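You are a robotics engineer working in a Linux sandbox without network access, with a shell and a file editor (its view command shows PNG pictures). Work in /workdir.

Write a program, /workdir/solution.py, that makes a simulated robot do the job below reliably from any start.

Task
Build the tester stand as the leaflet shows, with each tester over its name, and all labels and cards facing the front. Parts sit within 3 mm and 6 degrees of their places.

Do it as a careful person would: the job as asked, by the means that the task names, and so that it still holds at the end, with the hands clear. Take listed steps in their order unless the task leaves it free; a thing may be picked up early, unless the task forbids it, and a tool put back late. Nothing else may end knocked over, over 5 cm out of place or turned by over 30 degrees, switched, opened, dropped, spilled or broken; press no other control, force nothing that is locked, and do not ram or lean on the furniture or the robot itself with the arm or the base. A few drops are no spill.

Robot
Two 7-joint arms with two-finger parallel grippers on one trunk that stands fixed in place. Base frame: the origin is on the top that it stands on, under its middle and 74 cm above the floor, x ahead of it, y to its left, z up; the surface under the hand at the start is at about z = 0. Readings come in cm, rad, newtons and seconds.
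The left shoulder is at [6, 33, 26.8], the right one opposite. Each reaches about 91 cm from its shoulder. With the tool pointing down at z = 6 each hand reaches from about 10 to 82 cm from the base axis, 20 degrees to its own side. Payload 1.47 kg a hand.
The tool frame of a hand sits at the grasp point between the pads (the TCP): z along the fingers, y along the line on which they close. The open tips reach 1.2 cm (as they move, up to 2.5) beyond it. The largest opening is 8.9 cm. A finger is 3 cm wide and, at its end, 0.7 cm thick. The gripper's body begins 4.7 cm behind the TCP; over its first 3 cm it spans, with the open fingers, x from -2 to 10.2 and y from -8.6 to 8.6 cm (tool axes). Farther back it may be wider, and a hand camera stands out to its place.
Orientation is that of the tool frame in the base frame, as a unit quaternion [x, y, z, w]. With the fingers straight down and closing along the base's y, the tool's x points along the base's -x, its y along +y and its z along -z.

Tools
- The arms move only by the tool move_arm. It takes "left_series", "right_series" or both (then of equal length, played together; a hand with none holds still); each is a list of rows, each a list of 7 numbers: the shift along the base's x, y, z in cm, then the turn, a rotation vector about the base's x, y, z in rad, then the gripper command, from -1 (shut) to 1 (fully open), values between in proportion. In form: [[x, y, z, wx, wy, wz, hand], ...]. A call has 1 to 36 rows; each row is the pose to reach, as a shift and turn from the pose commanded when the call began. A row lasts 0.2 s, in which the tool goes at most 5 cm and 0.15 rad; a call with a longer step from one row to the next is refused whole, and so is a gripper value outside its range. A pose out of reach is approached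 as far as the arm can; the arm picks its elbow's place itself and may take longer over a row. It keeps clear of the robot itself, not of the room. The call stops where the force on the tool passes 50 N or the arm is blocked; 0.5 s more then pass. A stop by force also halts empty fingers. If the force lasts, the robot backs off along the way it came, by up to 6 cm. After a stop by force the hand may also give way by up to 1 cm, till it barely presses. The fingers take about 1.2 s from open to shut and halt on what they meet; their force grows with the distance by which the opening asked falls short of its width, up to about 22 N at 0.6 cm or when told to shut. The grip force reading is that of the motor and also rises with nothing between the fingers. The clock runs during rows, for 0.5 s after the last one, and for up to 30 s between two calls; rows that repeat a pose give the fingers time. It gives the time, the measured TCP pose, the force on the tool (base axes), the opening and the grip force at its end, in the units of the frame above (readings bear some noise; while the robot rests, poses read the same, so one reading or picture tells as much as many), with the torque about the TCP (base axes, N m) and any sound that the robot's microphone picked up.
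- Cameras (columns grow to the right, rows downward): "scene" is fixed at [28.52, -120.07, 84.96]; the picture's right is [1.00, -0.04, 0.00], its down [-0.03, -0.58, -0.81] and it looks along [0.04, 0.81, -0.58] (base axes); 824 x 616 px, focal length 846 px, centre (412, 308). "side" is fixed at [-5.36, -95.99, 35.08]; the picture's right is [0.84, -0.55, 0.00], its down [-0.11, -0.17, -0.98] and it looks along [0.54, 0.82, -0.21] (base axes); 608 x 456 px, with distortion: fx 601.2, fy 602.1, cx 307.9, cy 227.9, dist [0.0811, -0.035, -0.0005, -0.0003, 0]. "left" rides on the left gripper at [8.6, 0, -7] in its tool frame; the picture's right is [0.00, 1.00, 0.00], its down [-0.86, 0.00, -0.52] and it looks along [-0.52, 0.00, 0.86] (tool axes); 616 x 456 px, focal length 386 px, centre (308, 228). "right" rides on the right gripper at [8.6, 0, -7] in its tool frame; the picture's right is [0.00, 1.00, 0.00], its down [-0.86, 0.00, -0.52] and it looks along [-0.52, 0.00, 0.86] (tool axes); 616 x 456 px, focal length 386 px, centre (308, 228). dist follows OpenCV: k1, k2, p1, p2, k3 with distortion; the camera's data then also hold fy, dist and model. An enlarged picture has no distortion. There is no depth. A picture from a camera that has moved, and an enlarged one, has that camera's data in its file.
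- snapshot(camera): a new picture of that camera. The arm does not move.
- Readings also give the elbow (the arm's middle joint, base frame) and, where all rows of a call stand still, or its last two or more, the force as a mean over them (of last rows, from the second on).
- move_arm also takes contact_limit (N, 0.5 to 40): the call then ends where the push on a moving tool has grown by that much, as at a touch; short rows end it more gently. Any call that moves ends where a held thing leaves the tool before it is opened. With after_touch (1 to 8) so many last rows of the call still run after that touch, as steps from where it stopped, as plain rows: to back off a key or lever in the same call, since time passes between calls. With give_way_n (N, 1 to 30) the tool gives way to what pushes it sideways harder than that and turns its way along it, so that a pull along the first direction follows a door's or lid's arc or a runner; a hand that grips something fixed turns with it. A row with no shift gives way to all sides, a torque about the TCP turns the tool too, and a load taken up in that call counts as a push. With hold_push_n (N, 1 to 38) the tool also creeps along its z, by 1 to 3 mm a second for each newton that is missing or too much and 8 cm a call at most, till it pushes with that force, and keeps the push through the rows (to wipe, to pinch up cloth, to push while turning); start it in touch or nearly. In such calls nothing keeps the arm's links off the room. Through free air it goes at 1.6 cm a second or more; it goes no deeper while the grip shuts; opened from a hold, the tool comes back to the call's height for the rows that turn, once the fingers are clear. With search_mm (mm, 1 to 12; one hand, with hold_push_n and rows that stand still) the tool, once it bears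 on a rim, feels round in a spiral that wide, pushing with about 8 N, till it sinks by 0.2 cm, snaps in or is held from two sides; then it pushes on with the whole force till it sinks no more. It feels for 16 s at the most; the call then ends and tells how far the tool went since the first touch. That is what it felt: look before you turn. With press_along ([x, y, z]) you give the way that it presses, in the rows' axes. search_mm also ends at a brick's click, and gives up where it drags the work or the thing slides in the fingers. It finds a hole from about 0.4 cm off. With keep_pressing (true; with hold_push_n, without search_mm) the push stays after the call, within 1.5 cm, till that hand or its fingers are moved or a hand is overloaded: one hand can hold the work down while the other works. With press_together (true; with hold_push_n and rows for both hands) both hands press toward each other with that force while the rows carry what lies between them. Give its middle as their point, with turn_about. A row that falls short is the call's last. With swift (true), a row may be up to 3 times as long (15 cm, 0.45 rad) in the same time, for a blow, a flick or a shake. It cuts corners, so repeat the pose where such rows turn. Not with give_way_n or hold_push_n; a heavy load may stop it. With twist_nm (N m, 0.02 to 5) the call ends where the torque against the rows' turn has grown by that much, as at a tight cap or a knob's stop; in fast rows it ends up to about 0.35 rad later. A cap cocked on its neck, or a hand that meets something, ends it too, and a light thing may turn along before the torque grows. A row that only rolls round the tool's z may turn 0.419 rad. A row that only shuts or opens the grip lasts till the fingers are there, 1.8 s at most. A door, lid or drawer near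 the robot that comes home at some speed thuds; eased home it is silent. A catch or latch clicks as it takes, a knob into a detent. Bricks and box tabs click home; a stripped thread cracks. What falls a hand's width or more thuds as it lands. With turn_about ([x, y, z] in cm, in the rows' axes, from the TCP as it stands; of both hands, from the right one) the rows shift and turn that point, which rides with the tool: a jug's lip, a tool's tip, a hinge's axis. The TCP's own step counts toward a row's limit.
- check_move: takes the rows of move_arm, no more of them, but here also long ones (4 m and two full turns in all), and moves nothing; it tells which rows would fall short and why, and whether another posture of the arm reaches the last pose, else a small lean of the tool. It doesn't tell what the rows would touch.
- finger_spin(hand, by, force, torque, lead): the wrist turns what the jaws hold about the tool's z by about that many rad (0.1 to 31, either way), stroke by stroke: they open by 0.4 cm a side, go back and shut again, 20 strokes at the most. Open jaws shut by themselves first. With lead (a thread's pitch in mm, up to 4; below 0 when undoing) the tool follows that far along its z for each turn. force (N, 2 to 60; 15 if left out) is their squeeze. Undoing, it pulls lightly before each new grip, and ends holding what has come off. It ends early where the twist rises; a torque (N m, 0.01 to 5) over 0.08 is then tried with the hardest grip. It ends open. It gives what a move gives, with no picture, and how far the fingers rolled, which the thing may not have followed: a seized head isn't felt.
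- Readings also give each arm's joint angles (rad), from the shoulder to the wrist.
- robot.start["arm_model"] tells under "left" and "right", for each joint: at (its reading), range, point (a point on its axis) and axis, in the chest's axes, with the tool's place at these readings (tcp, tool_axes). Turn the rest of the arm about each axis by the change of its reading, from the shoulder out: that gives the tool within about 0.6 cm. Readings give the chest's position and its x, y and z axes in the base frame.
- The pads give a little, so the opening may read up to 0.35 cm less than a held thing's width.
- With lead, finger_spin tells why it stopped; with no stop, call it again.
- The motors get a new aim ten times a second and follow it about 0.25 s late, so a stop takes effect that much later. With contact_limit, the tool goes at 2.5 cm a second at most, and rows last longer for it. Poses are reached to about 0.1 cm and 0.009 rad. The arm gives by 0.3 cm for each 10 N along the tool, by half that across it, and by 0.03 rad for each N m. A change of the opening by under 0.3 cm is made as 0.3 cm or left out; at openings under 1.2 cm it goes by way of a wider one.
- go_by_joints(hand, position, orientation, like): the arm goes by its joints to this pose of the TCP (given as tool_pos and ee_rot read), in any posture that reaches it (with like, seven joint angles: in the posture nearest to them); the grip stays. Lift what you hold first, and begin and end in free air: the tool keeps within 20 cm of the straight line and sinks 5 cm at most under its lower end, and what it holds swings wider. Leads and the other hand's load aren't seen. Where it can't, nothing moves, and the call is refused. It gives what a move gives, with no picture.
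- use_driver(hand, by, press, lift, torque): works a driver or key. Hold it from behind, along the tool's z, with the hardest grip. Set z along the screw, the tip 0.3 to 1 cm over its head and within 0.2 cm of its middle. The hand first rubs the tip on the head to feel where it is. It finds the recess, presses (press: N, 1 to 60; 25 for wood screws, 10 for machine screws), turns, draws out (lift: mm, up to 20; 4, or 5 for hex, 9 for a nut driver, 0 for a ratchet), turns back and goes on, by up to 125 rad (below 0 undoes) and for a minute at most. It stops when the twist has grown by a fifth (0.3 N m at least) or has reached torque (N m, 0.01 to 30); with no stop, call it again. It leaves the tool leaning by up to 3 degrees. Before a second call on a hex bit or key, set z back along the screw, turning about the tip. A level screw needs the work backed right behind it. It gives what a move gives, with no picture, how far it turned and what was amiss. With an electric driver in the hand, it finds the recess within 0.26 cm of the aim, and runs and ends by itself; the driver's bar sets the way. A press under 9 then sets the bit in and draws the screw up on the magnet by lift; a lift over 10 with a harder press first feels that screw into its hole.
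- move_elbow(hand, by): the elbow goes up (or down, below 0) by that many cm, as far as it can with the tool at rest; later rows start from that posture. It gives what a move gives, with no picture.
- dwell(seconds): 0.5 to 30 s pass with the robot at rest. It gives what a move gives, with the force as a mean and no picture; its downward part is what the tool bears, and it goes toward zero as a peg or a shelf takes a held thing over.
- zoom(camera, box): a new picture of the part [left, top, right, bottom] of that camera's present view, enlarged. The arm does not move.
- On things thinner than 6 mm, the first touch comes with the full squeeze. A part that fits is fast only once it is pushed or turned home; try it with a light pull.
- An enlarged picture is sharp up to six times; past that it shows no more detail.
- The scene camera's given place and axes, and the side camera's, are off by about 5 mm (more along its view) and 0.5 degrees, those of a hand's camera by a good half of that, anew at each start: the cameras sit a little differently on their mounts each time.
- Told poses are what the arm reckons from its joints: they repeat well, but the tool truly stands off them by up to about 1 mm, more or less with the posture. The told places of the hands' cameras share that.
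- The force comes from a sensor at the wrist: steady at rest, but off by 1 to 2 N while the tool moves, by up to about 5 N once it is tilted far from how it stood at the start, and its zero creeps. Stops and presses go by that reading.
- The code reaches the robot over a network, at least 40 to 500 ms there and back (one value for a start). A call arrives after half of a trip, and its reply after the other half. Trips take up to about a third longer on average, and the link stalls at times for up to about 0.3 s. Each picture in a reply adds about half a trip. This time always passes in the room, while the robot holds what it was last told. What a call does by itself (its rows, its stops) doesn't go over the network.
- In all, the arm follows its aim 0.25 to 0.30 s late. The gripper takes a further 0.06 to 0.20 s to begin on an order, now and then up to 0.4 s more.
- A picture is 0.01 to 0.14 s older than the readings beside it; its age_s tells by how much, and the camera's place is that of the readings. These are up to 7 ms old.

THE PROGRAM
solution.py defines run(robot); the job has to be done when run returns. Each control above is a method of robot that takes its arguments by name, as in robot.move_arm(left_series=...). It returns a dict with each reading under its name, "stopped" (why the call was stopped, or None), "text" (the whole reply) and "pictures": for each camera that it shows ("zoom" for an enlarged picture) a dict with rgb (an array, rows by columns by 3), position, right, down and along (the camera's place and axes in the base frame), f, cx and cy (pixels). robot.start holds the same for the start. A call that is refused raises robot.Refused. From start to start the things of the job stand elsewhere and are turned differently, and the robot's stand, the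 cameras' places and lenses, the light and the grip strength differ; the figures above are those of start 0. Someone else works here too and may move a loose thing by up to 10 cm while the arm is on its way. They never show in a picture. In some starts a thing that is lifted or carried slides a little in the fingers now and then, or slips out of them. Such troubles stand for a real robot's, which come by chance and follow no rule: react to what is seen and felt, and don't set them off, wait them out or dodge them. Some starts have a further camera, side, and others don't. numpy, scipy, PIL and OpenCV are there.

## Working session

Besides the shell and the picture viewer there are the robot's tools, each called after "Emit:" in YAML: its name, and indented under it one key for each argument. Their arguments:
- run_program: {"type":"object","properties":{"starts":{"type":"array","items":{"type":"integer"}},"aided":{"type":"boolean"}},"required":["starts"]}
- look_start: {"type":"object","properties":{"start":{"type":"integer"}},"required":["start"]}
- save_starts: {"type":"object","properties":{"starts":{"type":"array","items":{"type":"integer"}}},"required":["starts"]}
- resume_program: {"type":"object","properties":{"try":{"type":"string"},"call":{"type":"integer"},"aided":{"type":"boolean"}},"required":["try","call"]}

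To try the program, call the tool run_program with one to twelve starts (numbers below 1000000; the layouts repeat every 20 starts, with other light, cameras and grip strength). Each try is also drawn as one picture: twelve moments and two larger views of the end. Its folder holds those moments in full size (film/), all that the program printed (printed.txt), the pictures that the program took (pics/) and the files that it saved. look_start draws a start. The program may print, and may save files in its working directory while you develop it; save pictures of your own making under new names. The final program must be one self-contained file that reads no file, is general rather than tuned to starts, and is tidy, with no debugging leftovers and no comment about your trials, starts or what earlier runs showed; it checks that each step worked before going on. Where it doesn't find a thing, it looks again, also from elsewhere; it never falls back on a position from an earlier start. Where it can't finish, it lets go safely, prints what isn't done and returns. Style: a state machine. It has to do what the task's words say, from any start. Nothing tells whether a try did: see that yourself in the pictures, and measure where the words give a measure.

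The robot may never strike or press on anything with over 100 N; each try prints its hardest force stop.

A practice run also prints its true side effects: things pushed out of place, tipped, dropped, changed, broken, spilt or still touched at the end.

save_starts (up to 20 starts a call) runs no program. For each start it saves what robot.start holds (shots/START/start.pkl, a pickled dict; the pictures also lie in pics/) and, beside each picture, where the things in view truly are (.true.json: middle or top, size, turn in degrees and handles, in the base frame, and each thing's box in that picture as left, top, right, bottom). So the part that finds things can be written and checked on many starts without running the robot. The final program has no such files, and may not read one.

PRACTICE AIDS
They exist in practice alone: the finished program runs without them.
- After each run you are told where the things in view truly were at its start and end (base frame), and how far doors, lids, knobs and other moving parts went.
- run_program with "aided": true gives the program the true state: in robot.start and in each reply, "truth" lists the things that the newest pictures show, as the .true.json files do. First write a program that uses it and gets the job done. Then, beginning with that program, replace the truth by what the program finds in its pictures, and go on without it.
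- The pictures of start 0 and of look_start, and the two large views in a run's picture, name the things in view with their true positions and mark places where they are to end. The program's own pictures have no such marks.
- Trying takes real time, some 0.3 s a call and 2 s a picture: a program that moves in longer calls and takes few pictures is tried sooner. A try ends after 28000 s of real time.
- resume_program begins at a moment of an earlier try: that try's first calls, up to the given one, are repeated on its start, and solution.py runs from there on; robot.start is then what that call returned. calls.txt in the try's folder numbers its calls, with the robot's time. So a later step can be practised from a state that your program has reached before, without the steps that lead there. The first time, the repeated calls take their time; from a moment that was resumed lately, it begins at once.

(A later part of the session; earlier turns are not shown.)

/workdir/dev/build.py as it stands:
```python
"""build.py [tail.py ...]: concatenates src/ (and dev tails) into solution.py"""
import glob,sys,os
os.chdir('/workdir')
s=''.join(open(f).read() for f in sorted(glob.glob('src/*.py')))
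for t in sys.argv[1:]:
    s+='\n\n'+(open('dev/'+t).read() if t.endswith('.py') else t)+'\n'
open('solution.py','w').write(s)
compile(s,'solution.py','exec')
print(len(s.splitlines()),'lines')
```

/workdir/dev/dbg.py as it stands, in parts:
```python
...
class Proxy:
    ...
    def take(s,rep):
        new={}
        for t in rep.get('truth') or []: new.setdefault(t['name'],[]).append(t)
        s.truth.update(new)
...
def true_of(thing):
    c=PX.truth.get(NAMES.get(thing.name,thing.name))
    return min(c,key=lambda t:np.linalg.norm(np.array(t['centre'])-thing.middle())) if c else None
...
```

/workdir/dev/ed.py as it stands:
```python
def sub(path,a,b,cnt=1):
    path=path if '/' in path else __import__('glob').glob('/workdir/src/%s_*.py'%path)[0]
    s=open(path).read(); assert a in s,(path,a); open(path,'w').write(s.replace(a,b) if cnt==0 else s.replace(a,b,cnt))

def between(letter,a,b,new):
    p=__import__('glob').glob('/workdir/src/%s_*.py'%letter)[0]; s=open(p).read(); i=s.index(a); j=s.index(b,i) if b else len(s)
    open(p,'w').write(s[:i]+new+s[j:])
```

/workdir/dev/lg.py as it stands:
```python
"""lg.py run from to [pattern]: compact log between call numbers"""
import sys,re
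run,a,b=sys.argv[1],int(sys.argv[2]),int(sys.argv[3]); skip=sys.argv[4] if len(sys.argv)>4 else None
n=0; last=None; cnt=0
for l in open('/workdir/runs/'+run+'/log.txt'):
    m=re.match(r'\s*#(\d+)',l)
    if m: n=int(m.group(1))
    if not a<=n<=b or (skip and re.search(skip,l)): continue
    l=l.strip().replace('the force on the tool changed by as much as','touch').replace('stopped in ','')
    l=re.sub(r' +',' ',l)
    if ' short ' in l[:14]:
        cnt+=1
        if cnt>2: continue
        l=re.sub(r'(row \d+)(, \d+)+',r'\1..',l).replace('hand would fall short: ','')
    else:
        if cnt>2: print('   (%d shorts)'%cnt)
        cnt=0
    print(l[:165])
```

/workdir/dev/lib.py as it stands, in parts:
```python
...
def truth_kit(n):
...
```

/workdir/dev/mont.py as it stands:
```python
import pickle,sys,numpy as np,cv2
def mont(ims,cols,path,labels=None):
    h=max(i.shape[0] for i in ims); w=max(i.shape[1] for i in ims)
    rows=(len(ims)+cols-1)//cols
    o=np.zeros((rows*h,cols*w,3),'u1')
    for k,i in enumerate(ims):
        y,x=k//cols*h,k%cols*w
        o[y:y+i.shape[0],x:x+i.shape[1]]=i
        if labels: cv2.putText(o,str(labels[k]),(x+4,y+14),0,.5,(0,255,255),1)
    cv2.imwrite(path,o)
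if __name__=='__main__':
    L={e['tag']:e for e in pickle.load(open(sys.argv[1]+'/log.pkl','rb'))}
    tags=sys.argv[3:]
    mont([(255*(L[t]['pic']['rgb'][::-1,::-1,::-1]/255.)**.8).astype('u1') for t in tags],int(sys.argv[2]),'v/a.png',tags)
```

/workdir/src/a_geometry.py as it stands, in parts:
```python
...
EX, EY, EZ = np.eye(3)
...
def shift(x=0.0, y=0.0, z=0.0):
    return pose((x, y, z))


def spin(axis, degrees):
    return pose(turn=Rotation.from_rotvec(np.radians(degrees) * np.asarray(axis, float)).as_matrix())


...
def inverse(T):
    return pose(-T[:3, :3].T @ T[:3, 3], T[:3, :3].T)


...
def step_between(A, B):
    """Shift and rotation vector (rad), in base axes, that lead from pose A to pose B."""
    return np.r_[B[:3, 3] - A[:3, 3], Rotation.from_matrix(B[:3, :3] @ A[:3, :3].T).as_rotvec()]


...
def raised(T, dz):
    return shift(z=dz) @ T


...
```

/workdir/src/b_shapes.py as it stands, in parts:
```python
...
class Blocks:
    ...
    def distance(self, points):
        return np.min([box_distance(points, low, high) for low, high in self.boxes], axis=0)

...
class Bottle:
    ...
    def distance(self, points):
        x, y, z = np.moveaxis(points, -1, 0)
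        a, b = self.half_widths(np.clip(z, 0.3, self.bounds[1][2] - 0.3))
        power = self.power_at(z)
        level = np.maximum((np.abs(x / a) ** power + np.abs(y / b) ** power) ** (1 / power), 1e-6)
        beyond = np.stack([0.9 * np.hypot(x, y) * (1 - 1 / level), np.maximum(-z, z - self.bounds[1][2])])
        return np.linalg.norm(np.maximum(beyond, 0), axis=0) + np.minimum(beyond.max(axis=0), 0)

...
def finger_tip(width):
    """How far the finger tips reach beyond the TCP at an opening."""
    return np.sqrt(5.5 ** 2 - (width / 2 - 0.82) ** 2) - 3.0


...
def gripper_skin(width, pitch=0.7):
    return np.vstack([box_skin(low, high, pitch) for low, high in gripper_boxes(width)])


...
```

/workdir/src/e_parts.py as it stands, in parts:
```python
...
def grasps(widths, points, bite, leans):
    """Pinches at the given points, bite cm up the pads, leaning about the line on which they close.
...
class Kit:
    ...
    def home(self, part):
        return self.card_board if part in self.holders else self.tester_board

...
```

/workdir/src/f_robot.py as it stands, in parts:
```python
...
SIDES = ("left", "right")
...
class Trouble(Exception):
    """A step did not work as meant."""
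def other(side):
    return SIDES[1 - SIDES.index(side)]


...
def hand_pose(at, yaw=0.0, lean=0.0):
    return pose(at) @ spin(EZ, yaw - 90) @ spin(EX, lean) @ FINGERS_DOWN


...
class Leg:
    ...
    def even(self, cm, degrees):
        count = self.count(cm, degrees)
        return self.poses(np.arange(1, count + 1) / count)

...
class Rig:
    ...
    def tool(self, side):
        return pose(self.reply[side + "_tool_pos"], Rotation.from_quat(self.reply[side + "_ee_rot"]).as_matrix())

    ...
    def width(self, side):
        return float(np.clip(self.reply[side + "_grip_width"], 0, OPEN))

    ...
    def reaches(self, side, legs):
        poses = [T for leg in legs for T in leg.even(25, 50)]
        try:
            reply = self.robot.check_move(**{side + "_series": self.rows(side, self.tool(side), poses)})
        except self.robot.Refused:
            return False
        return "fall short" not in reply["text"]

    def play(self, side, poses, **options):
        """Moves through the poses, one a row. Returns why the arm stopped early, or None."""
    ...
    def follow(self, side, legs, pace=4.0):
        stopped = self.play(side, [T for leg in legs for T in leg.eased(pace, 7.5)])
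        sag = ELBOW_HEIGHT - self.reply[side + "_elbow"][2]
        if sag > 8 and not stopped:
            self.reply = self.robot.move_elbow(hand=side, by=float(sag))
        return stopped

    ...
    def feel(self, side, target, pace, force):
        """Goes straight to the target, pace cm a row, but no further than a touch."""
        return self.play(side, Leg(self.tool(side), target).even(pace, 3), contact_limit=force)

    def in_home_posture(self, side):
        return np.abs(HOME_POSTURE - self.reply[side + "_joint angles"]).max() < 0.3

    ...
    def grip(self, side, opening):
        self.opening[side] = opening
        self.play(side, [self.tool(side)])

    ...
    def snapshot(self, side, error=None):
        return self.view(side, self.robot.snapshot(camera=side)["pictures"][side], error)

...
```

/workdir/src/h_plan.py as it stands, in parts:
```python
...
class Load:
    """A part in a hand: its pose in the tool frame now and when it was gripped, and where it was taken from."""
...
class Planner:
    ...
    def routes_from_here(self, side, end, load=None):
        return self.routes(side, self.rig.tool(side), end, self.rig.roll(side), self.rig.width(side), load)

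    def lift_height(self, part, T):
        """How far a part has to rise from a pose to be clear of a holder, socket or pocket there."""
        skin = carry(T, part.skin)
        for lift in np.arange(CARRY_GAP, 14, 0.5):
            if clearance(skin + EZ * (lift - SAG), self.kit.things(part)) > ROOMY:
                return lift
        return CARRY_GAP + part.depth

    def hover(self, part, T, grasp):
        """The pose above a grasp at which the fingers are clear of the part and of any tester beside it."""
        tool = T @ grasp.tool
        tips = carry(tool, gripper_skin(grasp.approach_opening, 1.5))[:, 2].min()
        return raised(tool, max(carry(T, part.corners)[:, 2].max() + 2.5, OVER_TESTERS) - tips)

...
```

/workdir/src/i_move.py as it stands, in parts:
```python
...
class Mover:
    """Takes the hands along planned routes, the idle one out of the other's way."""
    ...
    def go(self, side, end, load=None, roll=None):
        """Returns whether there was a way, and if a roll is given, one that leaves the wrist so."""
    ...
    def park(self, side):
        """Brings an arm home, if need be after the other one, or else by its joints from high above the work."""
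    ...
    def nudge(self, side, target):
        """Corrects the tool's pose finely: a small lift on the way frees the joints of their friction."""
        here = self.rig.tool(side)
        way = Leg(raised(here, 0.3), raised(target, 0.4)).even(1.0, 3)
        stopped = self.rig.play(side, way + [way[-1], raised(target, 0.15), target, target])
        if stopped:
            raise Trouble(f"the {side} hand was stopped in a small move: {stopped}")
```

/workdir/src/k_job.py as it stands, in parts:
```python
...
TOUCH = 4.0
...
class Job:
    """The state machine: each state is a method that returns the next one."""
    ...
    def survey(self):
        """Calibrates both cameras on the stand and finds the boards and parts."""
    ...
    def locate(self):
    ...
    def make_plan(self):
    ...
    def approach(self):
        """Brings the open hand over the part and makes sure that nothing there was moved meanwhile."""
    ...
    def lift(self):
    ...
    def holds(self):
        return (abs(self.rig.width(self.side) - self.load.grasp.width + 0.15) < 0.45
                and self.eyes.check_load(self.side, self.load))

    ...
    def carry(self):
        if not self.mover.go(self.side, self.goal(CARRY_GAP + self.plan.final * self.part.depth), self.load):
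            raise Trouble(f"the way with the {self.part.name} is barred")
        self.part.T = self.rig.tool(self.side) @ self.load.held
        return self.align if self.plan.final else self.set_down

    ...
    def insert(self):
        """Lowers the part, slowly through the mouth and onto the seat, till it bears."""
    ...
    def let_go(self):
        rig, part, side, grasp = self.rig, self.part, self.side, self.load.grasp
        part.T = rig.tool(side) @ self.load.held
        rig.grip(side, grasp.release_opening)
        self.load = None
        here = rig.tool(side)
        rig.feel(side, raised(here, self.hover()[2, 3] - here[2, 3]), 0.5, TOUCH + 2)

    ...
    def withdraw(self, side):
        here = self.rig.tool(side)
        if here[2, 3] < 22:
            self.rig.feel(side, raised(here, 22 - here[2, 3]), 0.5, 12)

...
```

View /workdir/runs/023_start33/film.png

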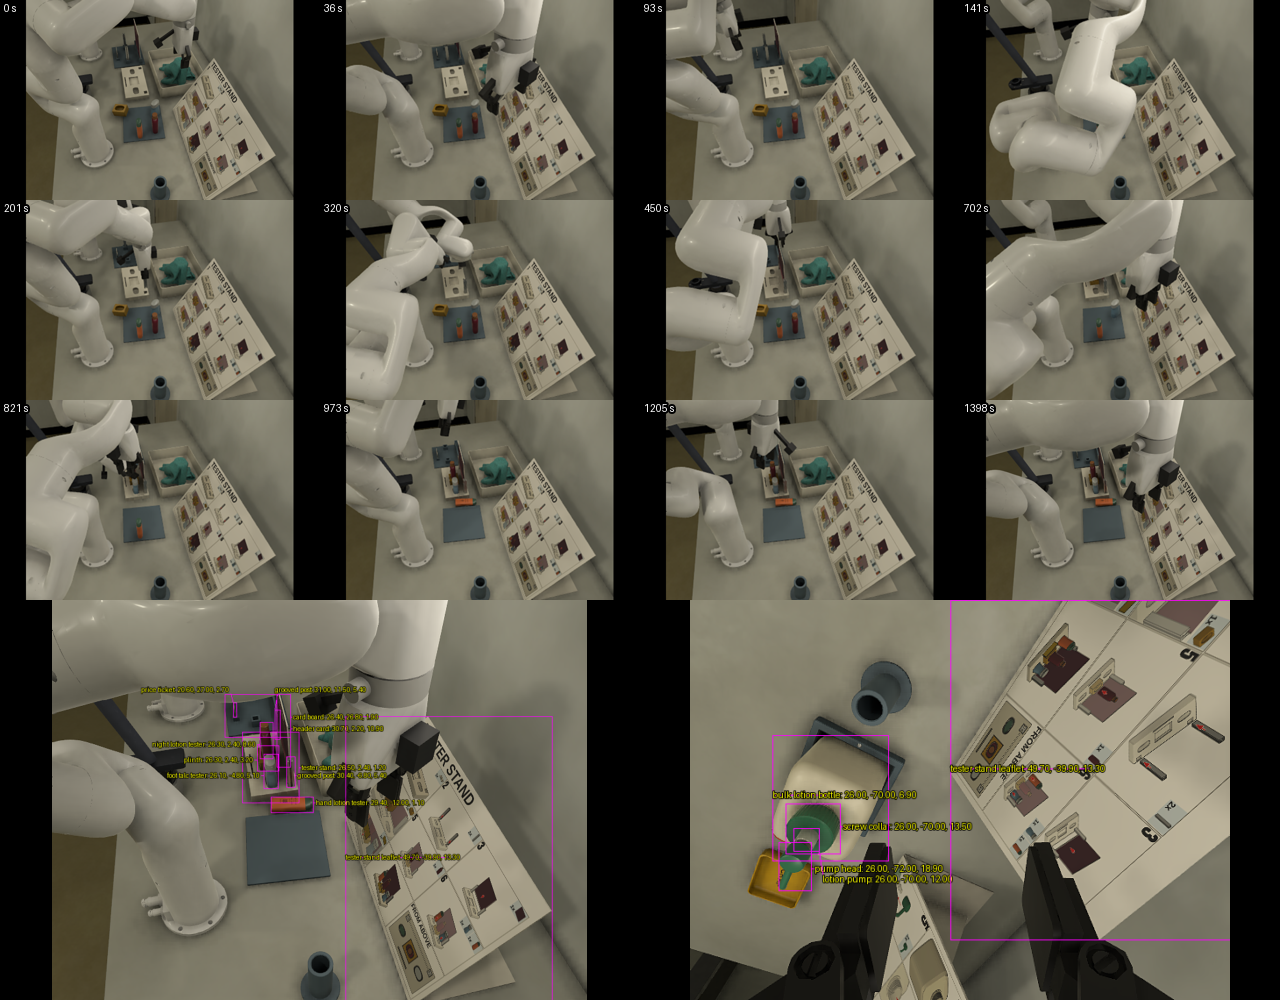

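```bash
cd /workdir; awk '$1>=666 && $1<=682' runs/023_start25/calls.txt | cut -c1-200; awk '$1>=660 && $1<=690' runs/023_start25/arm.txt; python3 dev/lg.py 023_start33 250 330 "XX" | head -40
```

```text
666 1029.0 s zoom
667 1029.2 s zoom
668 1029.9 s check_move
669 1030.1 s check_move
670 1030.3 s check_move
671 1036.0 s move_arm
672 1039.1 s move_arm
673 1040.8 s move_elbow
674 1041.0 s check_move
675 1047.1 s move_arm
676 1047.3 s check_move
677 1047.7 s check_move
678 1053.2 s move_arm
679 1057.4 s move_arm
680 1057.6 s zoom
681 1058.5 s check_move
682 1058.7 s check_move
660 move_arm right [22.73, 20.75, 15.79] yaw 2 q [ 63  21  22 107 -45  59 -72] elbow [11.0, -18.69, 52.39] easy -81
662 move_arm left [21.99, 44.1, 28.1] yaw -139 q [ -6 -42 -23 139  -8 101  20] elbow [-9.99, 33.31, 51.88] easy 19
663 move_arm left [17.12, 42.62, 23.39] yaw -75 q [ -3 -80 -47 156 -16  99  89] elbow [-22.52, 35.4, 35.2] easy 50
664 move_elbow left [17.13, 42.62, 23.39] yaw -75 q [ -3 -80 -47 156 -16  99  89] elbow [-22.41, 35.38, 35.2] easy 50
672 move_arm left [29.07, 46.22, 35.1] yaw 126 q [ 74 -76 -36 123 -45 130 -17] elbow [1.6, 60.19, 38.12] easy -60
673 move_arm left [34.04, 47.77, 39.96] yaw 60 q [ 97 -83 -30 107 -54 142 -75] elbow [11.99, 61.0, 34.79] easy -133
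674 move_elbow left [34.03, 47.76, 40.0] yaw 60 q [  42  -46  -39  114  -28  104 -115] elbow [-5.38, 47.61, 50.12] easy -132
676 move_arm right [34.04, -47.86, 40.0] yaw -60 q [  33  -42  -36  114  -24  100 -120] elbow [-5.9, -44.52, 51.51] easy -133
680 move_arm left [25.01, 41.85, 36.99] yaw -141 q [-17 -59  -2 138  -5  93  21] elbow [-15.48, 26.7, 46.4] easy 33
681 move_arm left [18.78, 37.7, 35.01] yaw -30 q [-60 -68  23 138   7 111 102] elbow [-5.0, 10.11, 42.3] easy 160
685 move_arm left [5.57, 45.2, 24.91] yaw -30 q [-90 -67 -17 157   1 100  55] elbow [4.42, 8.0, 42.81] easy 50
688 move_arm left [22.35, 46.78, 33.78] yaw 170 q [-21 -47  -7 136 -10  98 -36] elbow [-11.0, 27.0, 50.5] easy -28
689 move_arm left [34.04, 47.83, 39.96] yaw 60 q [  16  -35  -28  115  -16   96 -129] elbow [-5.9, 39.0, 53.37] easy -133
#250 move_arm left [32.75, 26.73, 22.39] F [0.2, 0.0, -0.6] w 0.27
#251 check_load header card left -> True [32.9 26.37 7.09] y-91.5 t1.4 err [ 0.03 -0.14 0.09] dyaw -0.5 sup [0.96]
weight 0.4
#251 t=375 rt=261 CARRY header card
#253 t=379 rt=264 ALIGN header card
#267 measure_load header card left -> True [30.42 2.25 13.64] y-92.3 t0.7 err [-0.03 -0.13 -0.06] dyaw -0.3 ttilt 1 sup [0.79, 0.95, 0.89, 0.87, 0.99, 0.85, 1.0, 1.0
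#267 measure_load stand left -> True [26.4 2.26 -0.04] y-92.0 t0.1 err [-0.1 -0.14 -0.04] dyaw 0.0 sup [0.99, 0.0, 1.0, 0.99, 0.0, 0.95, 0.89, 1.0, 0.99]
#267 measure_load right post left -> True [30.34 -7.03 0.35] y-92.8 t0.1 err [-0.07 -0.23 -0.05] dyaw 0.2 sup [0.84, 0.0, 0.96, 0.84, 0.0, 0.98, 0.0, 0.0, 0.0]
#267 measure_load left post left -> True [30.95 11.3 0.31] y88.1 t0.2 err [-0.04 -0.18 -0.09] dyaw -0.9 sup [0.84, 0.99, 0.0, 0.75, 0.96, 0.0, 0.0, 0.0, 0.0]
#285 measure_load header card left -> True [30.75 2.19 11.08] y-92.3 t0.4 err [-0.01 -0.11 -0.02] dyaw -0.3 ttilt 1 sup [0.86, 0.95, 0.83, 0.86, 0.96, 0.93, 1.0, 1.0
#285 measure_load stand left -> True [26.4 2.27 -0.03] y-92.0 t0.1 err [-0.1 -0.13 -0.03] dyaw 0.0 sup [0.98, 0.44, 0.98, 0.98, 0.0, 1.0, 0.92, 1.0, 0.98]
#285 measure_load right post left -> True [30.33 -7.02 0.36] y-93.0 t0.1 err [-0.08 -0.21 -0.04] dyaw -0.0 sup [0.83, 0.0, 0.98, 0.82, 0.0, 0.94, 0.0, 0.0, 0.1]
#285 measure_load left post left -> True [30.96 11.35 0.31] y88.1 t0.1 err [-0.03 -0.14 -0.09] dyaw -0.9 sup [0.81, 0.98, 0.0, 0.83, 0.98, 0.0, 0.88, 1.0, 0.0]
#303 measure_load header card left -> True [30.59 2.25 11.07] y-91.8 t0.2 err [-0.08 -0.07 -0.03] dyaw 0.2 sup [0.9, 0.98, 0.91, 0.88, 0.95, 0.84, 1.0, 1.0, 0.99]
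#303 measure_load stand left -> True [26.4 2.28 -0.04] y-92.0 t0.1 err [-0.1 -0.11 -0.04] dyaw 0.0 sup [0.99, 0.0, 1.0, 0.97, 0.07, 0.99, 0.92, 1.0, 0.99]
#303 measure_load right post left -> True [30.34 -7. 0.35] y-93.1 t0.1 err [-0.07 -0.19 -0.05] dyaw -0.1 sup [0.82, 0.0, 0.95, 0.89, 0.0, 0.97, 0.0, 0.0, 0.0]
#303 measure_load left post left -> True [30.96 11.37 0.3 ] y88.1 t0.1 err [-0.03 -0.12 -0.1 ] dyaw -0.9 sup [0.88, 0.99, 0.0, 0.75, 0.98, 0.0, 0.95, 1.0, 0.0]
miss 0.041 held-nominal [ 0.22 0.01 -0.01 -0.08 0.42 0.12]
#305 t=428 rt=313 INSERT header card
#306 move_arm left [30.65, 2.32, 17.9] F [0.6, -0.5, -0.4] w 0.27
#307 move_arm left [30.66, 2.32, 17.78] F [0.3, 0.0, 0.3] w 0.27 row 4 (left hand): touch w
left -0.04
#307 t=437 rt=319 RELEASE header card
#309 move_arm left [30.61, 2.27, 24.44] F [0.2, -0.2, 0.4] w 1.28
#309 t=442 rt=321 VERIFY header card
#317 measure_seated header card -> True [30.69 2.12 2.34] y-92.1 t0.0 err [-0.01 -0.07 -0.06] dyaw -0.1 sup [0.95, 0.99, 1.0, 0.79, 1.0, 1.0]
#317 measure_seated stand -> False [26.4 2.28 -0.04] y-92.0 t0.1 err [-0.1 -0.11 -0.04] dyaw 0.0 sup [0.95, 0.97, 0.94, 0.97, 0.98, 0.94]
on stand [ 0.02 0.06 -0.03 -0.03 0.07 -0.13]
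#317 t=445 rt=325 CHOOSE header card
#317 t=445 rt=325 LOCATE plinth
#320 track plinth right -> True [ 17.64 -14.99 0.56] y153.9 t9.0 err [-0.01 0.13 0.04] dyaw -0.1 ttilt 9 sup [1.0]
#320 t=450 rt=328 MAKE_PLAN plinth
plan left cost 1.6 w 5.8 yaw -116>-2 lean 7 final
#327 t=460 rt=334 APPROACH plinth
```

```bash
cd /workdir; cat > /tmp/e.py <<'E'
import sys; sys.path.insert(0,'dev')
from ed import *
between('i','    def go(self, side','    def go_home','''    def go(self, side, end, load=None, roll=None):
        """Returns whether there was a way, and if a roll is given, one that leaves the wrist so."""
        legs = self.free_route(side, end, load, roll)
        if not legs and self.idles_about(other(side)):
            self.park(other(side))
            legs = self.free_route(side, end, load, roll)
        stopped = legs and self.rig.follow(side, legs)
        if stopped:
            raise Trouble(f"the {side} hand was stopped on its way: {stopped}")
        return bool(legs)

    def free_route(self, side, end, load, roll):
        for legs, after in self.planner.routes_from_here(side, end, load):
            if (roll is None or abs(after - roll) < 180) and self.passes_other_hand(side, legs, load):
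                if self.rig.reaches(side, legs):
                    return legs
        return None

    def idles_about(self, side):
        return self.working != side and not self.rig.in_home_posture(side)

    def make_room(self, side, legs):
        """Returns whether the working arm can follow the legs, if need be after parking the other one."""
        if self.idles_about(other(side)) and not self.rig.reaches(side, legs):
            self.park(other(side))
        return self.rig.reaches(side, legs)

    def passes_other_hand(self, side, legs, load):
        points = gripper_skin(round(self.rig.width(side), 1), 3.0)
        if load:
            points = np.vstack([points, carry(load.held, load.part.corners)])
        swept = np.vstack([carry(T, points) for leg in legs for T in leg.even(4, 15)])
        hand, room = self.hand(other(side)), 8.0 if self.idles_about(other(side)) else 3.0
        return hand.shape.distance(carry(inverse(hand.T), swept)).min() > room

''')
E
python3 /tmp/e.py
cat > dev/cards.py <<'E'
def run(robot):
    global PX,JOB,T0
    T0=time.time(); PX=Proxy(robot); JOB=job=Job(PX); kit=job.kit; rig=job.rig
    job.survey()
    for part,n in ((kit.header,8),(kit.ticket,8),(kit.posts[0],6),(kit.posts[1],6)):
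        job.part=part
        try:
            job.locate(); job.make_plan()
            for i in range(n):
                if i==0: job.approach()
                job.take(); w0=job.load.held.copy(); origin=rig.tool(job.side)
                job.lift(); job.carry(); job.holds()
                print(part.name,i,'slid',np.round(step_between(w0,job.load.held)*[1,1,1,57,57,57],2))
                job.mover.go(job.side,raised(job.load.origin,4.0)@inverse(job.load.held),job.load)
                job.mover.nudge(job.side,raised(job.load.origin,3.6)@inverse(job.load.held))
                rig.feel(job.side,job.load.origin@inverse(job.load.held),0.2,TOUCH)
                job.let_go()
        except Trouble as e:
            print(part.name,'TROUBLE',str(e)[:120]); job.load=None; job.withdraw(job.side)
        job.mover.working=None
E
python3 dev/build.py dbg.py cards.py
```

```text
2345 lines
```

Emit:
run_program:
  starts: [33,6]
  aided: true

```text
start 33: the program ran to its end; ended at 522 s after 279 calls; force stops 0; side effects: none; picture: runs/024_start33/film.png
truly, at the start (base frame, cm): tester stand middle [26.5, 2.4, 1.2], turned -92.0 degrees; plinth middle [17.4, -15.1, 2.1], turned 154.0 degrees; night lotion tester middle [30.2, -28.2, 5.9], turned -96.0 degrees; hand lotion tester middle [23.6, -29.0, 5.4], turned -101.0 degrees; foot talc tester middle [32.1, -20.1, 4.8], turned -142.0 degrees; grooved post middle [26.1, 33.3, 5.8], turned -91.0 degrees; grooved post middle [25.8, 20.3, 5.8], turned -91.0 degrees; header card middle [32.6, 26.7, 9.3], turned -91.0 degrees; price ticket middle [20.6, 27.0, 2.7], turned -91.0 degrees; baby t-shirt middle [49.1, 2.9, 3.8], its own corners (two of the hem, then the upper outer ends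) [[44.3, -0.6, 0.6], [47.6, 0.8, 0.6], [57.3, -2.1, 1.1], [45.5, 12.2, 0.5]], the middle of its top edge [57.2, 7.4, 1.1], 24% lying open; linen basket middle [48.5, 4.0, 3.5], turned -90.0 degrees; tester stand leaflet middle [49.7, -39.9, 13.3], turned -91.0 degrees; tester board middle [25.9, -22.9, 0.3], turned -96.0 degrees; card board middle [26.4, 26.8, 1.9], turned -91.0 degrees
truly, at the end (base frame, cm): tester stand middle [26.5, 2.4, 1.2], turned -92.0 degrees; plinth middle [17.4, -15.1, 2.1], turned 154.0 degrees; night lotion tester middle [30.2, -28.2, 5.9], turned -96.0 degrees; hand lotion tester middle [23.6, -29.0, 5.4], turned -101.0 degrees; foot talc tester middle [32.1, -20.1, 4.8], turned -142.0 degrees; grooved post middle [26.1, 33.3, 5.8], turned -91.0 degrees; grooved post middle [25.8, 20.3, 5.8], turned -91.0 degrees; header card middle [32.6, 26.7, 9.3], turned -91.0 degrees; price ticket middle [20.6, 27.0, 2.7], turned -91.0 degrees; card board middle [26.4, 26.8, 1.9], turned -91.0 degrees; pump head middle [26.0, -72.0, 18.9], turned -90.0 degrees; screw collar middle [26.0, -70.0, 13.5], turned -90.0 degrees; lotion pump middle [26.0, -70.0, 12.0], turned -90.0 degrees; tester stand leaflet middle [49.7, -39.9, 13.3], turned -91.0 degrees; bulk lotion bottle middle [26.0, -70.0, 6.9], turned -90.0 degrees; linen basket middle [48.5, 4.0, 3.5], turned -90.0 degrees
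header card 0 slid [ 0.12  0.01 -0.24  0.07  0.43  0.16]
header card 1 slid [ 0.1   0.03 -0.22  0.14  0.57  0.2 ]
header card TROUBLE the header card is not between the fingers
price ticket 0 slid [-0.42 -0.01  0.55  0.03  0.16 -0.13]
price ticket 1 slid [ 0.14  0.02  0.62 -0.18  4.18 -0.15]
price ticket 2 slid [-0.26 -0.12  0.33 -0.27 -0.5   2.32]
price ticket TROUBLE the price ticket is not between the fingers
right post 0 slid [ 0.32  0.03  0.04 -0.02  2.67  0.59]
right post TROUBLE the right post is not between the fingers
left post 0 slid [-0.13  0.03 -0.08  0.27 -0.33 -0.62]
left post TROUBLE the left post is not between the fingers

start 6: the program ran to its end; ended at 777 s after 367 calls; force stops 0; side effects: none; picture: runs/024_start6/film.png
truly, at the start (base frame, cm): tester stand middle [18.9, 0.8, 1.2], turned -97.0 degrees; plinth middle [19.9, -19.4, 2.2], turned -32.0 degrees; night lotion tester middle [26.3, -28.3, 5.9], turned -90.0 degrees; hand lotion tester middle [16.7, -28.3, 5.4], turned -90.0 degrees; foot talc tester middle [26.3, -19.0, 4.8], turned -90.0 degrees; grooved post middle [21.0, 33.0, 5.8], turned -90.0 degrees; grooved post middle [21.0, 20.0, 5.8], turned -90.0 degrees; header card middle [27.7, 26.5, 9.3], turned -90.0 degrees; price ticket middle [15.7, 26.5, 2.7], turned -90.0 degrees; baby t-shirt middle [44.1, 3.0, 3.8], its own corners (two of the hem, then the upper outer ends) [[39.3, -0.6, 0.6], [42.6, 0.8, 0.6], [52.3, -2.1, 1.1], [40.5, 12.2, 0.5]], the middle of its top edge [52.2, 7.5, 1.1], 24% lying open; linen basket middle [43.5, 4.0, 3.5], turned -90.0 degrees; card board middle [21.5, 26.5, 1.9], turned -90.0 degrees; tester stand leaflet middle [48.5, -38.2, 13.3], turned -83.0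 degrees; tester board middle [21.5, -23.5, 0.3], turned -90.0 degrees
truly, at the end (base frame, cm): tester stand middle [18.9, 0.8, 1.2], turned -97.0 degrees; plinth middle [19.9, -19.4, 2.2], turned -32.0 degrees; night lotion tester middle [26.3, -28.3, 5.9], turned -90.0 degrees; hand lotion tester middle [16.7, -28.3, 5.4], turned -90.0 degrees; foot talc tester middle [26.3, -19.0, 4.8], turned -90.0 degrees; grooved post middle [26.4, 13.9, 1.2], turned -90.0 degrees; grooved post middle [19.3, -1.2, 3.0], turned -5.0 degrees; header card middle [27.7, 26.6, 9.3], turned -90.0 degrees; price ticket middle [15.7, 26.5, 2.7], turned -90.0 degrees; card board middle [21.5, 26.5, 1.9], turned -90.0 degrees; pump head middle [21.0, -72.0, 18.9], turned -90.0 degrees; tester stand leaflet middle [48.5, -38.2, 13.3], turned -83.0 degrees; screw collar middle [21.0, -70.0, 13.5], turned -90.0 degrees; baby t-shirt middle [44.1, 3.0, 3.8], its own corners (two of the hem, then the upper outer ends) [[39.3, -0.6, 0.6], [42.6, 0.8, 0.6], [52.3, -2.1, 1.1], [40.5, 12.2, 0.5]], the middle of its top edge [52.2, 7.5, 1.1], 24% lying open; lotion pump middle [21.0, -70.0, 12.0], turned -90.0 degrees; linen basket middle [43.5, 4.0, 3.5], turned -90.0 degrees
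header card 0 slid [-0.13 -0.06  0.93 -0.06 -0.39  0.03]
header card 1 slid [ 0.13 -0.03 -0.22 -0.1   0.83 -0.26]
header card TROUBLE the header card is not between the fingers
price ticket 0 slid [-0.07 -0.02  0.01  0.05 -0.18  0.07]
price ticket TROUBLE the price ticket is not between the fingers
right post 0 slid [ 0.14  0.01 -0.03 -0.5   0.89  0.29]
right post 1 slid [ 0.27  0.02 -0.03 -0.87  1.37 -0.  ]
right post 2 slid [ 0.01  0.04 -0.07 -0.17 -0.24  0.26]
right post 3 slid [ 0.03 -0.02 -0.02 -0.18 -0.09  0.25]
right post TROUBLE the right hand was stopped on its way: stopped in row 10 (right hand): the held thing left the tool; the commanded pose 
left post 0 slid [ 0.09  0.02 -0.01 -0.1  -1.53 -0.67]
left post 1 slid [-0.11  0.06  0.04 -0.33 -1.27 -0.1 ]
left post 2 slid [ 0.04  0.05 -0.   -0.   -0.66  0.32]
left post 3 slid [-0.   -0.04  0.29  0.26 -2.98  0.23]
left post 4 slid [-0.01  0.03  0.01 -0.75 -2.29 -0.11]
left post 5 slid [-0.15  0.09  0.16 -1.28 -2.54 -0.86]
left post TROUBLE the left hand was stopped on its way: stopped in row 20 (left hand): the held thing left the tool; the commanded pose is
```

```bash
cd /workdir; cat > dev/cards.py <<'E'
def run(robot):
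    global PX,JOB,T0
    T0=time.time(); PX=Proxy(robot); JOB=job=Job(PX); kit=job.kit; rig=job.rig
    job.survey()
    for part,n in ((kit.header,16),(kit.ticket,16)):
        job.part=part; o=[]
        try:
            job.locate(); job.make_plan(); home=part.T.copy()
            for i in range(n):
                if i==0: job.approach()
                job.take(); w0=job.load.held.copy(); origin=rig.tool(job.side)
                job.lift(); job.carry(); job.holds()
                t=true_of(part); tool=rig.tool(job.side)
                o.append('%.1f'%((tool@w0@np.r_[0,0,part.height/2,1])[2]-t['centre'][2]))
                job.mover.go(job.side,raised(origin,4.0),job.load)
                job.mover.nudge(job.side,raised(origin,3.6))
                rig.feel(job.side,origin,0.2,TOUCH)
                job.let_go(); part.T=home.copy(); part.views=[]
        except Trouble as e:
            o.append('TROUBLE '+str(e)[:120]); job.load=None; job.withdraw(job.side)
        print(part.name,*o)
        job.mover.working=None
E
python3 dev/build.py dbg.py cards.py
```

```text
2347 lines
```

Emit:
run_program:
  starts: [33,6]
  aided: true

```text
start 33: the program ran to its end; ended at 777 s after 421 calls; force stops 0; side effects: none; picture: runs/025_start33/film.png
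truly, at the start (base frame, cm): tester stand middle [26.5, 2.4, 1.2], turned -92.0 degrees; plinth middle [17.4, -15.1, 2.1], turned 154.0 degrees; night lotion tester middle [30.2, -28.2, 5.9], turned -96.0 degrees; hand lotion tester middle [23.6, -29.0, 5.4], turned -101.0 degrees; foot talc tester middle [32.1, -20.1, 4.8], turned -142.0 degrees; grooved post middle [26.1, 33.3, 5.8], turned -91.0 degrees; grooved post middle [25.8, 20.3, 5.8], turned -91.0 degrees; header card middle [32.6, 26.7, 9.3], turned -91.0 degrees; price ticket middle [20.6, 27.0, 2.7], turned -91.0 degrees; baby t-shirt middle [49.1, 2.9, 3.8], its own corners (two of the hem, then the upper outer ends) [[44.3, -0.6, 0.6], [47.6, 0.8, 0.6], [57.3, -2.1, 1.1], [45.5, 12.2, 0.5]], the middle of its top edge [57.2, 7.4, 1.1], 24% lying open; linen basket middle [48.5, 4.0, 3.5], turned -90.0 degrees; tester stand leaflet middle [49.7, -39.9, 13.3], turned -91.0 degrees; tester board middle [25.9, -22.9, 0.3], turned -96.0 degrees; card board middle [26.4, 26.8, 1.9], turned -91.0 degrees
truly, at the end (base frame, cm): tester stand middle [26.5, 2.4, 1.2], turned -92.0 degrees; plinth middle [17.4, -15.1, 2.1], turned 154.0 degrees; night lotion tester middle [30.2, -28.2, 5.9], turned -96.0 degrees; hand lotion tester middle [23.6, -29.0, 5.4], turned -101.0 degrees; foot talc tester middle [32.1, -20.1, 4.8], turned -142.0 degrees; grooved post middle [26.0, 33.4, 5.8], turned -91.0 degrees; grooved post middle [25.7, 20.4, 5.8], turned -91.0 degrees; header card middle [32.6, 26.7, 9.3], turned -91.0 degrees; price ticket middle [21.9, 6.3, 4.3], turned -92.0 degrees; card board middle [26.3, 26.8, 1.9], turned -91.0 degrees; baby t-shirt middle [49.1, 2.9, 3.8], its own corners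 (two of the hem, then the upper outer ends) [[44.3, -0.6, 0.6], [47.6, 0.8, 0.6], [57.3, -2.1, 1.1], [45.5, 12.2, 0.5]], the middle of its top edge [57.2, 7.4, 1.1], 24% lying open; linen basket middle [48.5, 4.0, 3.5], turned -90.0 degrees; tester board middle [25.9, -22.9, 0.3], turned -96.0 degrees
header card -0.1 -0.1 -0.1 -0.1 -0.1 -0.1 -0.1 0.6 -0.1 -0.1 -0.1 -0.0 -0.1 -0.1 -0.2 TROUBLE the left hand was stopped on its way: stopped in row 4 (left hand): the held thing left the tool; the commanded pose is 
price ticket -0.1 -0.1 -0.1 -0.1 TROUBLE the right hand was stopped on its way: stopped in row 9 (right hand): the held thing left the tool; the commanded pose i

start 6: the program ran to its end; ended at 511 s after 262 calls; force stops 0; side effects: none; picture: runs/025_start6/film.png
truly, at the start (base frame, cm): tester stand middle [18.9, 0.8, 1.2], turned -97.0 degrees; plinth middle [19.9, -19.4, 2.2], turned -32.0 degrees; night lotion tester middle [26.3, -28.3, 5.9], turned -90.0 degrees; hand lotion tester middle [16.7, -28.3, 5.4], turned -90.0 degrees; foot talc tester middle [26.3, -19.0, 4.8], turned -90.0 degrees; grooved post middle [21.0, 33.0, 5.8], turned -90.0 degrees; grooved post middle [21.0, 20.0, 5.8], turned -90.0 degrees; header card middle [27.7, 26.5, 9.3], turned -90.0 degrees; price ticket middle [15.7, 26.5, 2.7], turned -90.0 degrees; baby t-shirt middle [44.1, 3.0, 3.8], its own corners (two of the hem, then the upper outer ends) [[39.3, -0.6, 0.6], [42.6, 0.8, 0.6], [52.3, -2.1, 1.1], [40.5, 12.2, 0.5]], the middle of its top edge [52.2, 7.5, 1.1], 24% lying open; linen basket middle [43.5, 4.0, 3.5], turned -90.0 degrees; card board middle [21.5, 26.5, 1.9], turned -90.0 degrees; tester stand leaflet middle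 [48.5, -38.2, 13.3], turned -83.0 degrees; tester board middle [21.5, -23.5, 0.3], turned -90.0 degrees
truly, at the end (base frame, cm): tester stand middle [18.9, 0.8, 1.2], turned -97.0 degrees; plinth middle [19.9, -19.4, 2.2], turned -32.0 degrees; night lotion tester middle [26.3, -28.3, 5.9], turned -90.0 degrees; hand lotion tester middle [16.7, -28.3, 5.4], turned -90.0 degrees; foot talc tester middle [26.3, -19.0, 4.8], turned -90.0 degrees; grooved post middle [21.0, 33.0, 5.8], turned -90.0 degrees; grooved post middle [21.0, 20.0, 5.8], turned -90.0 degrees; header card middle [27.7, 26.5, 9.3], turned -90.0 degrees; price ticket middle [15.7, 26.6, 2.7], turned -90.0 degrees; card board middle [21.5, 26.5, 1.9], turned -90.0 degrees; linen basket middle [43.5, 4.0, 3.5], turned -90.0 degrees; baby t-shirt middle [44.1, 3.0, 3.8], its own corners (two of the hem, then the upper outer ends) [[39.3, -0.6, 0.6], [42.6, 0.8, 0.6], [52.3, -2.1, 1.1], [40.5, 12.2, 0.5]], the middle of its top edge [52.2, 7.5, 1.1], 24% lying open
header card -0.1 -0.0 -0.1 0.4 3.6 TROUBLE the header card is not between the fingers
price ticket -0.1 -0.0 -0.1 -0.1 TROUBLE lifting the price ticket ended early: stopped in row 7 (right hand): the held thing left the tool; the commanded pose is
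```

```bash
cd /workdir; python3 - <<'E'
import pickle,json
R=pickle.load(open('runs/023_start33/rec.pkl','rb'))
t=R[-1]['views'][-1]['truth']
print(t['hand lotion tester']); print(t['price ticket']); print(t['header card'])
E
grep -n "header card" runs/025_start6/log.txt | tail -8 | cut -c1-200; tail -5 runs/025_start6/log.txt | cut -c1-200; ls runs/025_start33/film; ls start0; ls /workdir
```

```text
[{'name': 'hand lotion tester', 'centre': [29.4, -12.0, 1.1], 'size': [3.9, 2.2, 9.6], 'yaw': -100.0, 'tilt': 91, 'foot_top_z': [-0.2, 2.3]}]
[{'name': 'price ticket', 'centre': [20.6, 27.0, 2.7], 'size': [7.0, 0.2, 3.8], 'yaw': -91.0, 'tilt': 0, 'foot_top_z': [0.8, 4.6]}]
[{'name': 'header card', 'centre': [30.7, 2.2, 10.9], 'size': [17.6, 0.3, 17.0], 'yaw': -92.0, 'tilt': 0, 'foot_top_z': [2.4, 19.4]}]
75:    #155 track header card left -> True [27.69 26.5   0.71] y-90.0 t0.9 err [-0.04  0.01 -0.09] dyaw -0.0 ttilt 1 sup [0.96]
77:#157 t=295 rt=177 LIFT header card
79:    #159 check_load header card left -> True [27.72 26.97  4.18] y-90.0 t1.8 err [-0.02  0.25  0.88] dyaw 0.0 ttilt 1 sup [1.0]
81:#159 t=299 rt=179 CARRY header card
82:    #162 check_load header card left -> True [23.18  0.35 13.71] y-97.1 t0.5 err [0.08 0.37 0.81] dyaw -0.1 ttilt 2 sup [0.95]
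85:#168 t=315 rt=190 TAKE header card
87:    #171 track header card left -> False [27.9  26.63  0.76] y-90.2 t0.3 err [ 0.25  0.14 -0.04] dyaw -0.2 ttilt 1 sup [0.51]
88:  TROUBLE the header card is not between the fingers
  width 0.19 held-nominal [-0.04  0.01  0.09  0.14 -0.   -0.14]
#260 t=503 rt=297 LIFT price ticket
      #261 move_arm right [15.75, 24.14, 9.04] F [0.4, 0.4, 0.1] w 0.0 stopped in row 7 (right hand): the held thing left the tool; the commanded  
  TROUBLE lifting the price ticket ended early: stopped in row 7 (right hand): the held thing left the tool; the commanded pose is now the measured one
      #262 move_arm right [15.71, 24.12, 22.02] F [0.1, 0.2, 0.0] w 0.0  
00_0s.png
01_25s.png
02_67s.png
03_94s.png
04_141s.png
05_181s.png
06_260s.png
07_325s.png
08_450s.png
09_561s.png
10_734s.png
11_777s.png
pics
dev
old
pics
runs
shots
solution.py
src
start0
v
```

```bash
cd /workdir; cat > dev/x0.py <<'E'
import glob,json,time
NAMES={'stand':'tester stand','night lotion':'night lotion tester','foot talc':'foot talc tester','hand lotion':'hand lotion tester'}
exec(open('/workdir/dev/lib.py').read().split("NAMES=")[1].split('\n',1)[1].split('@functools')[0])
np.set_printoptions(precision=2,suppress=True,linewidth=170)
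OUT=open('x.txt','w')
def say(*a): print(*a,file=OUT,flush=True)
class X:
    def __init__(s,robot,n):
        s.robot=robot; s.job=Job(robot); s.rig=s.job.rig; s.kit=truth_kit(n); s.pl=Planner(s.rig,s.kit); s.mv=Mover(s.rig,s.pl)
    def truth(s,name,cam='left'):
        for c in (cam,'scene','right','left'):
            r=s.robot.snapshot(camera=c); t=[t for t in r['truth'] if t['name']==NAMES.get(name,name)]
            if t: return t[0]
    def st(s,tag,h):
        r=s.rig.reply; say(tag,r[h+'_tool_pos'],'F',r[h+'_contact_force'],'w',r[h+'_grip_width'],'gf',r[h+'_gripper_force'],(r['stopped'] or '')[:70],{a:b for a,b in r.items() if 'sound' in a} or '')
    def take(s,h,part,grasp):
        s.rig.grip(h,grasp.approach_opening); assert s.mv.go(h,s.pl.hover(part,part.T,grasp))
        s.rig.feel(h,part.T@grasp.tool,.5,5); s.rig.grip(h,0.); held=inverse(s.rig.tool(h))@part.T
        s.rig.feel(h,raised(s.rig.tool(h),s.pl.lift_height(part,part.T)),.5,12); return Load(part,grasp,held,held,part.T)
E
cat > dev/x1.py <<'E'
def run(robot):
    x=X(robot,0); rig=x.rig; h='left'; t=x.kit.ticket
    for s in SIDES: x.mv.park(s)
    g=grasps({90:(0.2,0)},[(0,3.3,0)],.6,[0])[0]
    load=x.take(h,t,g)
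    for across,lean in ((3.8,0),(7.0,0),(7.0,40)):
        T=raised(shift(27,13)@spin(EZ,-90)@spin(EX,25),.8) if load else None
        if load:
            assert x.mv.go(h,raised(T,3)@inverse(load.held),load); rig.feel(h,T@inverse(load.held),.3,3); rig.grip(h,6.); load=None
        t.known=False
        rig.feel(h,raised(rig.tool(h),12),.5,8); tr=x.truth(t.name); say(tr)
        c=np.array(tr['centre']); yaw=tr['yaw']+90+(90 if across<5 else 0); yaw=(yaw+90)%180-90
        rig.grip(h,across+.8); tip=finger_tip(across+.8)
        def at(z): return shift(c[0],c[1],z+1.5*np.sin(np.radians(lean)))@hand_pose((0,0,0),yaw,lean)@shift(z=-tip)
        off=carry(hand_pose((0,0,0),yaw,lean)@shift(0,0,0),EX*1.5); 
        assert x.mv.go(h,at(8)); rig.feel(h,at(1),.5,4); x.st('above',h)
        rig.feel(h,at(-.5),.1,2); x.st('touch',h); say('expected',at(0)[:3,3])
        robot.snapshot(camera=h)
        rig.opening[h]=0.; rig.play(h,[rig.tool(h)]*6,hold_push_n=2); x.st('closed',h)
        robot.snapshot(camera=h)
        rig.feel(h,raised(rig.tool(h),3),.3,10); x.st('lifted',h); say(x.truth(t.name))
        rig.feel(h,raised(rig.tool(h),-2.6),.3,3); rig.grip(h,8.9)
    rig.feel(h,raised(rig.tool(h),12),.5,8)
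E
python3 dev/build.py x0.py x1.py
```

```text
2261 lines
```

Emit:
run_program:
  starts: [0]
  aided: true

```text
start 0: the program ran to its end; ended at 113 s after 57 calls; force stops 0; side effects: none; picture: runs/026_start0/film.png
truly, at the start (base frame, cm): tester stand middle [27.4, -1.3, 1.2], turned -88.0 degrees; plinth middle [25.0, -17.7, 2.2], turned -179.0 degrees; night lotion tester middle [36.3, -28.3, 5.9], turned -90.0 degrees; hand lotion tester middle [26.7, -28.3, 5.4], turned -90.0 degrees; foot talc tester middle [36.3, -19.0, 4.8], turned -90.0 degrees; grooved post middle [31.0, 35.4, 5.8], turned -93.0 degrees; grooved post middle [30.3, 22.4, 5.8], turned -93.0 degrees; header card middle [37.3, 28.5, 9.3], turned -93.0 degrees; price ticket middle [25.4, 29.2, 2.7], turned -93.0 degrees; tester board middle [31.5, -23.5, 0.3], turned -90.0 degrees; tester stand leaflet middle [60.8, -35.9, 13.3], turned -92.0 degrees; baby t-shirt middle [54.1, 3.0, 3.8], its own corners (two of the hem, then the upper outer ends) [[49.3, -0.6, 0.6], [52.6, 0.8, 0.6], [62.3, -2.1, 1.1], [50.5, 12.2, 0.5]], the middle of its top edge [62.2, 7.5, 1.1], 24% lying open; card board middle [31.2, 28.9, 1.9], turned -93.0 degrees; linen basket middle [53.5, 4.0, 3.5], turned -90.0 degrees
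truly, at the end (base frame, cm): tester stand middle [27.4, -1.4, 1.2], turned -88.0 degrees; plinth middle [25.0, -17.7, 2.2], turned -179.0 degrees; night lotion tester middle [36.3, -28.3, 5.9], turned -90.0 degrees; hand lotion tester middle [26.7, -28.3, 5.4], turned -90.0 degrees; foot talc tester middle [36.3, -19.0, 4.8], turned -90.0 degrees; grooved post middle [31.0, 35.4, 5.8], turned -93.0 degrees; grooved post middle [30.3, 22.4, 5.8], turned -93.0 degrees; header card middle [37.4, 28.5, 9.3], turned -93.0 degrees; price ticket middle [25.6, 13.4, 0.1], turned -91.0 degrees; card board middle [31.2, 28.9, 1.9], turned -93.0 degrees; pump head middle [31.0, -72.0, 18.9], turned -90.0 degrees; linen basket middle [53.5, 4.0, 3.5], turned -90.0 degrees; baby t-shirt middle [54.1, 3.0, 3.8], its own corners (two of the hem, then the upper outer ends) [[49.3, -0.6, 0.6], [52.6, 0.8, 0.6], [62.3, -2.1, 1.1], [50.5, 12.2, 0.5]], the middle of its top edge [62.2, 7.5, 1.1], 24% lying open; screw collar middle [31.0, -70.0, 13.5], turned -90.0 degrees; lotion pump middle [31.0, -70.0, 12.0], turned -90.0 degrees; bulk lotion bottle middle [31.0, -70.0, 6.9], turned -90.0 degrees
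```

```bash
cd /workdir; cat runs/026_start0/x.txt; ls runs/026_start0/pics/*.png
```

```text
{'name': 'price ticket', 'centre': [25.6, 13.4, 0.1], 'size': [7.0, 0.2, 3.8], 'yaw': -91.0, 'tilt': 90, 'foot_top_z': [0.0, 0.2]}
above [25.62, 13.4, 3.21] F [0.0, 0.0, 0.1] w 4.55 gf 0.1  
touch [25.54, 13.38, 2.35] F [0.4, -0.2, 0.3] w 4.55 gf 0.0 stopped in row 12 (left hand): the force on the tool changed by as muc 
expected [25.6 13.4  2.3]
closed [25.52, 13.41, 2.47] F [0.0, 0.1, 0.7] w 3.77 gf 21.6  
lifted [25.56, 13.44, 5.44] F [0.3, -0.1, -0.2] w 3.77 gf 21.9  
{'name': 'price ticket', 'centre': [25.6, 13.5, 3.1], 'size': [7.0, 0.2, 3.8], 'yaw': -91.0, 'tilt': 90, 'foot_top_z': [3.0, 3.2]}
{'name': 'price ticket', 'centre': [25.6, 13.4, 0.1], 'size': [7.0, 0.2, 3.8], 'yaw': -91.0, 'tilt': 90, 'foot_top_z': [0.0, 0.2]}
above [25.58, 13.48, 4.05] F [0.2, 0.4, 1.5] w 7.77 gf 0.3 stopped in row 13 (left hand): the force on the tool changed by as muc 
touch [25.6, 13.42, 4.01] F [0.6, -0.2, 0.5] w 7.77 gf 0.4 stopped in row 2 (left hand): the force on the tool changed by as much 
expected [25.6  13.4   1.56]
closed [25.58, 13.43, 3.96] F [-0.1, -0.5, 0.2] w 0.0 gf 16.6  
lifted [25.59, 13.37, 6.94] F [0.1, -0.2, -0.2] w 0.0 gf 16.4  
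{'name': 'price ticket', 'centre': [25.6, 13.4, 0.1], 'size': [7.0, 0.2, 3.8], 'yaw': -91.0, 'tilt': 90, 'foot_top_z': [0.0, 0.2]}
{'name': 'price ticket', 'centre': [25.6, 13.4, 0.1], 'size': [7.0, 0.2, 3.8], 'yaw': -91.0, 'tilt': 90, 'foot_top_z': [0.0, 0.2]}
above [24.58, 13.36, 4.58] F [-0.2, 0.2, 0.3] w 7.81 gf 0.0 stopped in row 13 (left hand): the force on the tool changed by as muc 
touch [24.57, 13.36, 4.6] F [0.3, 0.5, 0.3] w 7.81 gf 0.0 stopped in row 2 (left hand): the force on the tool changed by as much 
expected [24.6  13.42  2.16]
closed [24.68, 13.42, 4.47] F [0.1, 0.0, -0.1] w 0.0 gf 15.1  
lifted [24.66, 13.44, 7.45] F [0.4, -0.1, -0.1] w 0.0 gf 14.6  
{'name': 'price ticket', 'centre': [25.6, 13.4, 0.1], 'size': [7.0, 0.2, 3.8], 'yaw': -91.0, 'tilt': 90, 'foot_top_z': [0.0, 0.2]}
runs/026_start0/pics/000_left.png
runs/026_start0/pics/000_right.png
runs/026_start0/pics/000_scene.png
runs/026_start0/pics/000_side.png
runs/026_start0/pics/021_left.png
runs/026_start0/pics/028_left.png
runs/026_start0/pics/031_left.png
runs/026_start0/pics/033_left.png
runs/026_start0/pics/039_left.png
runs/026_start0/pics/046_left.png
runs/026_start0/pics/049_left.png
runs/026_start0/pics/051_left.png
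runs/026_start0/pics/057_left.png
runs/026_start0/pics/064_left.png
runs/026_start0/pics/066_left.png
runs/026_start0/pics/069_left.png
```

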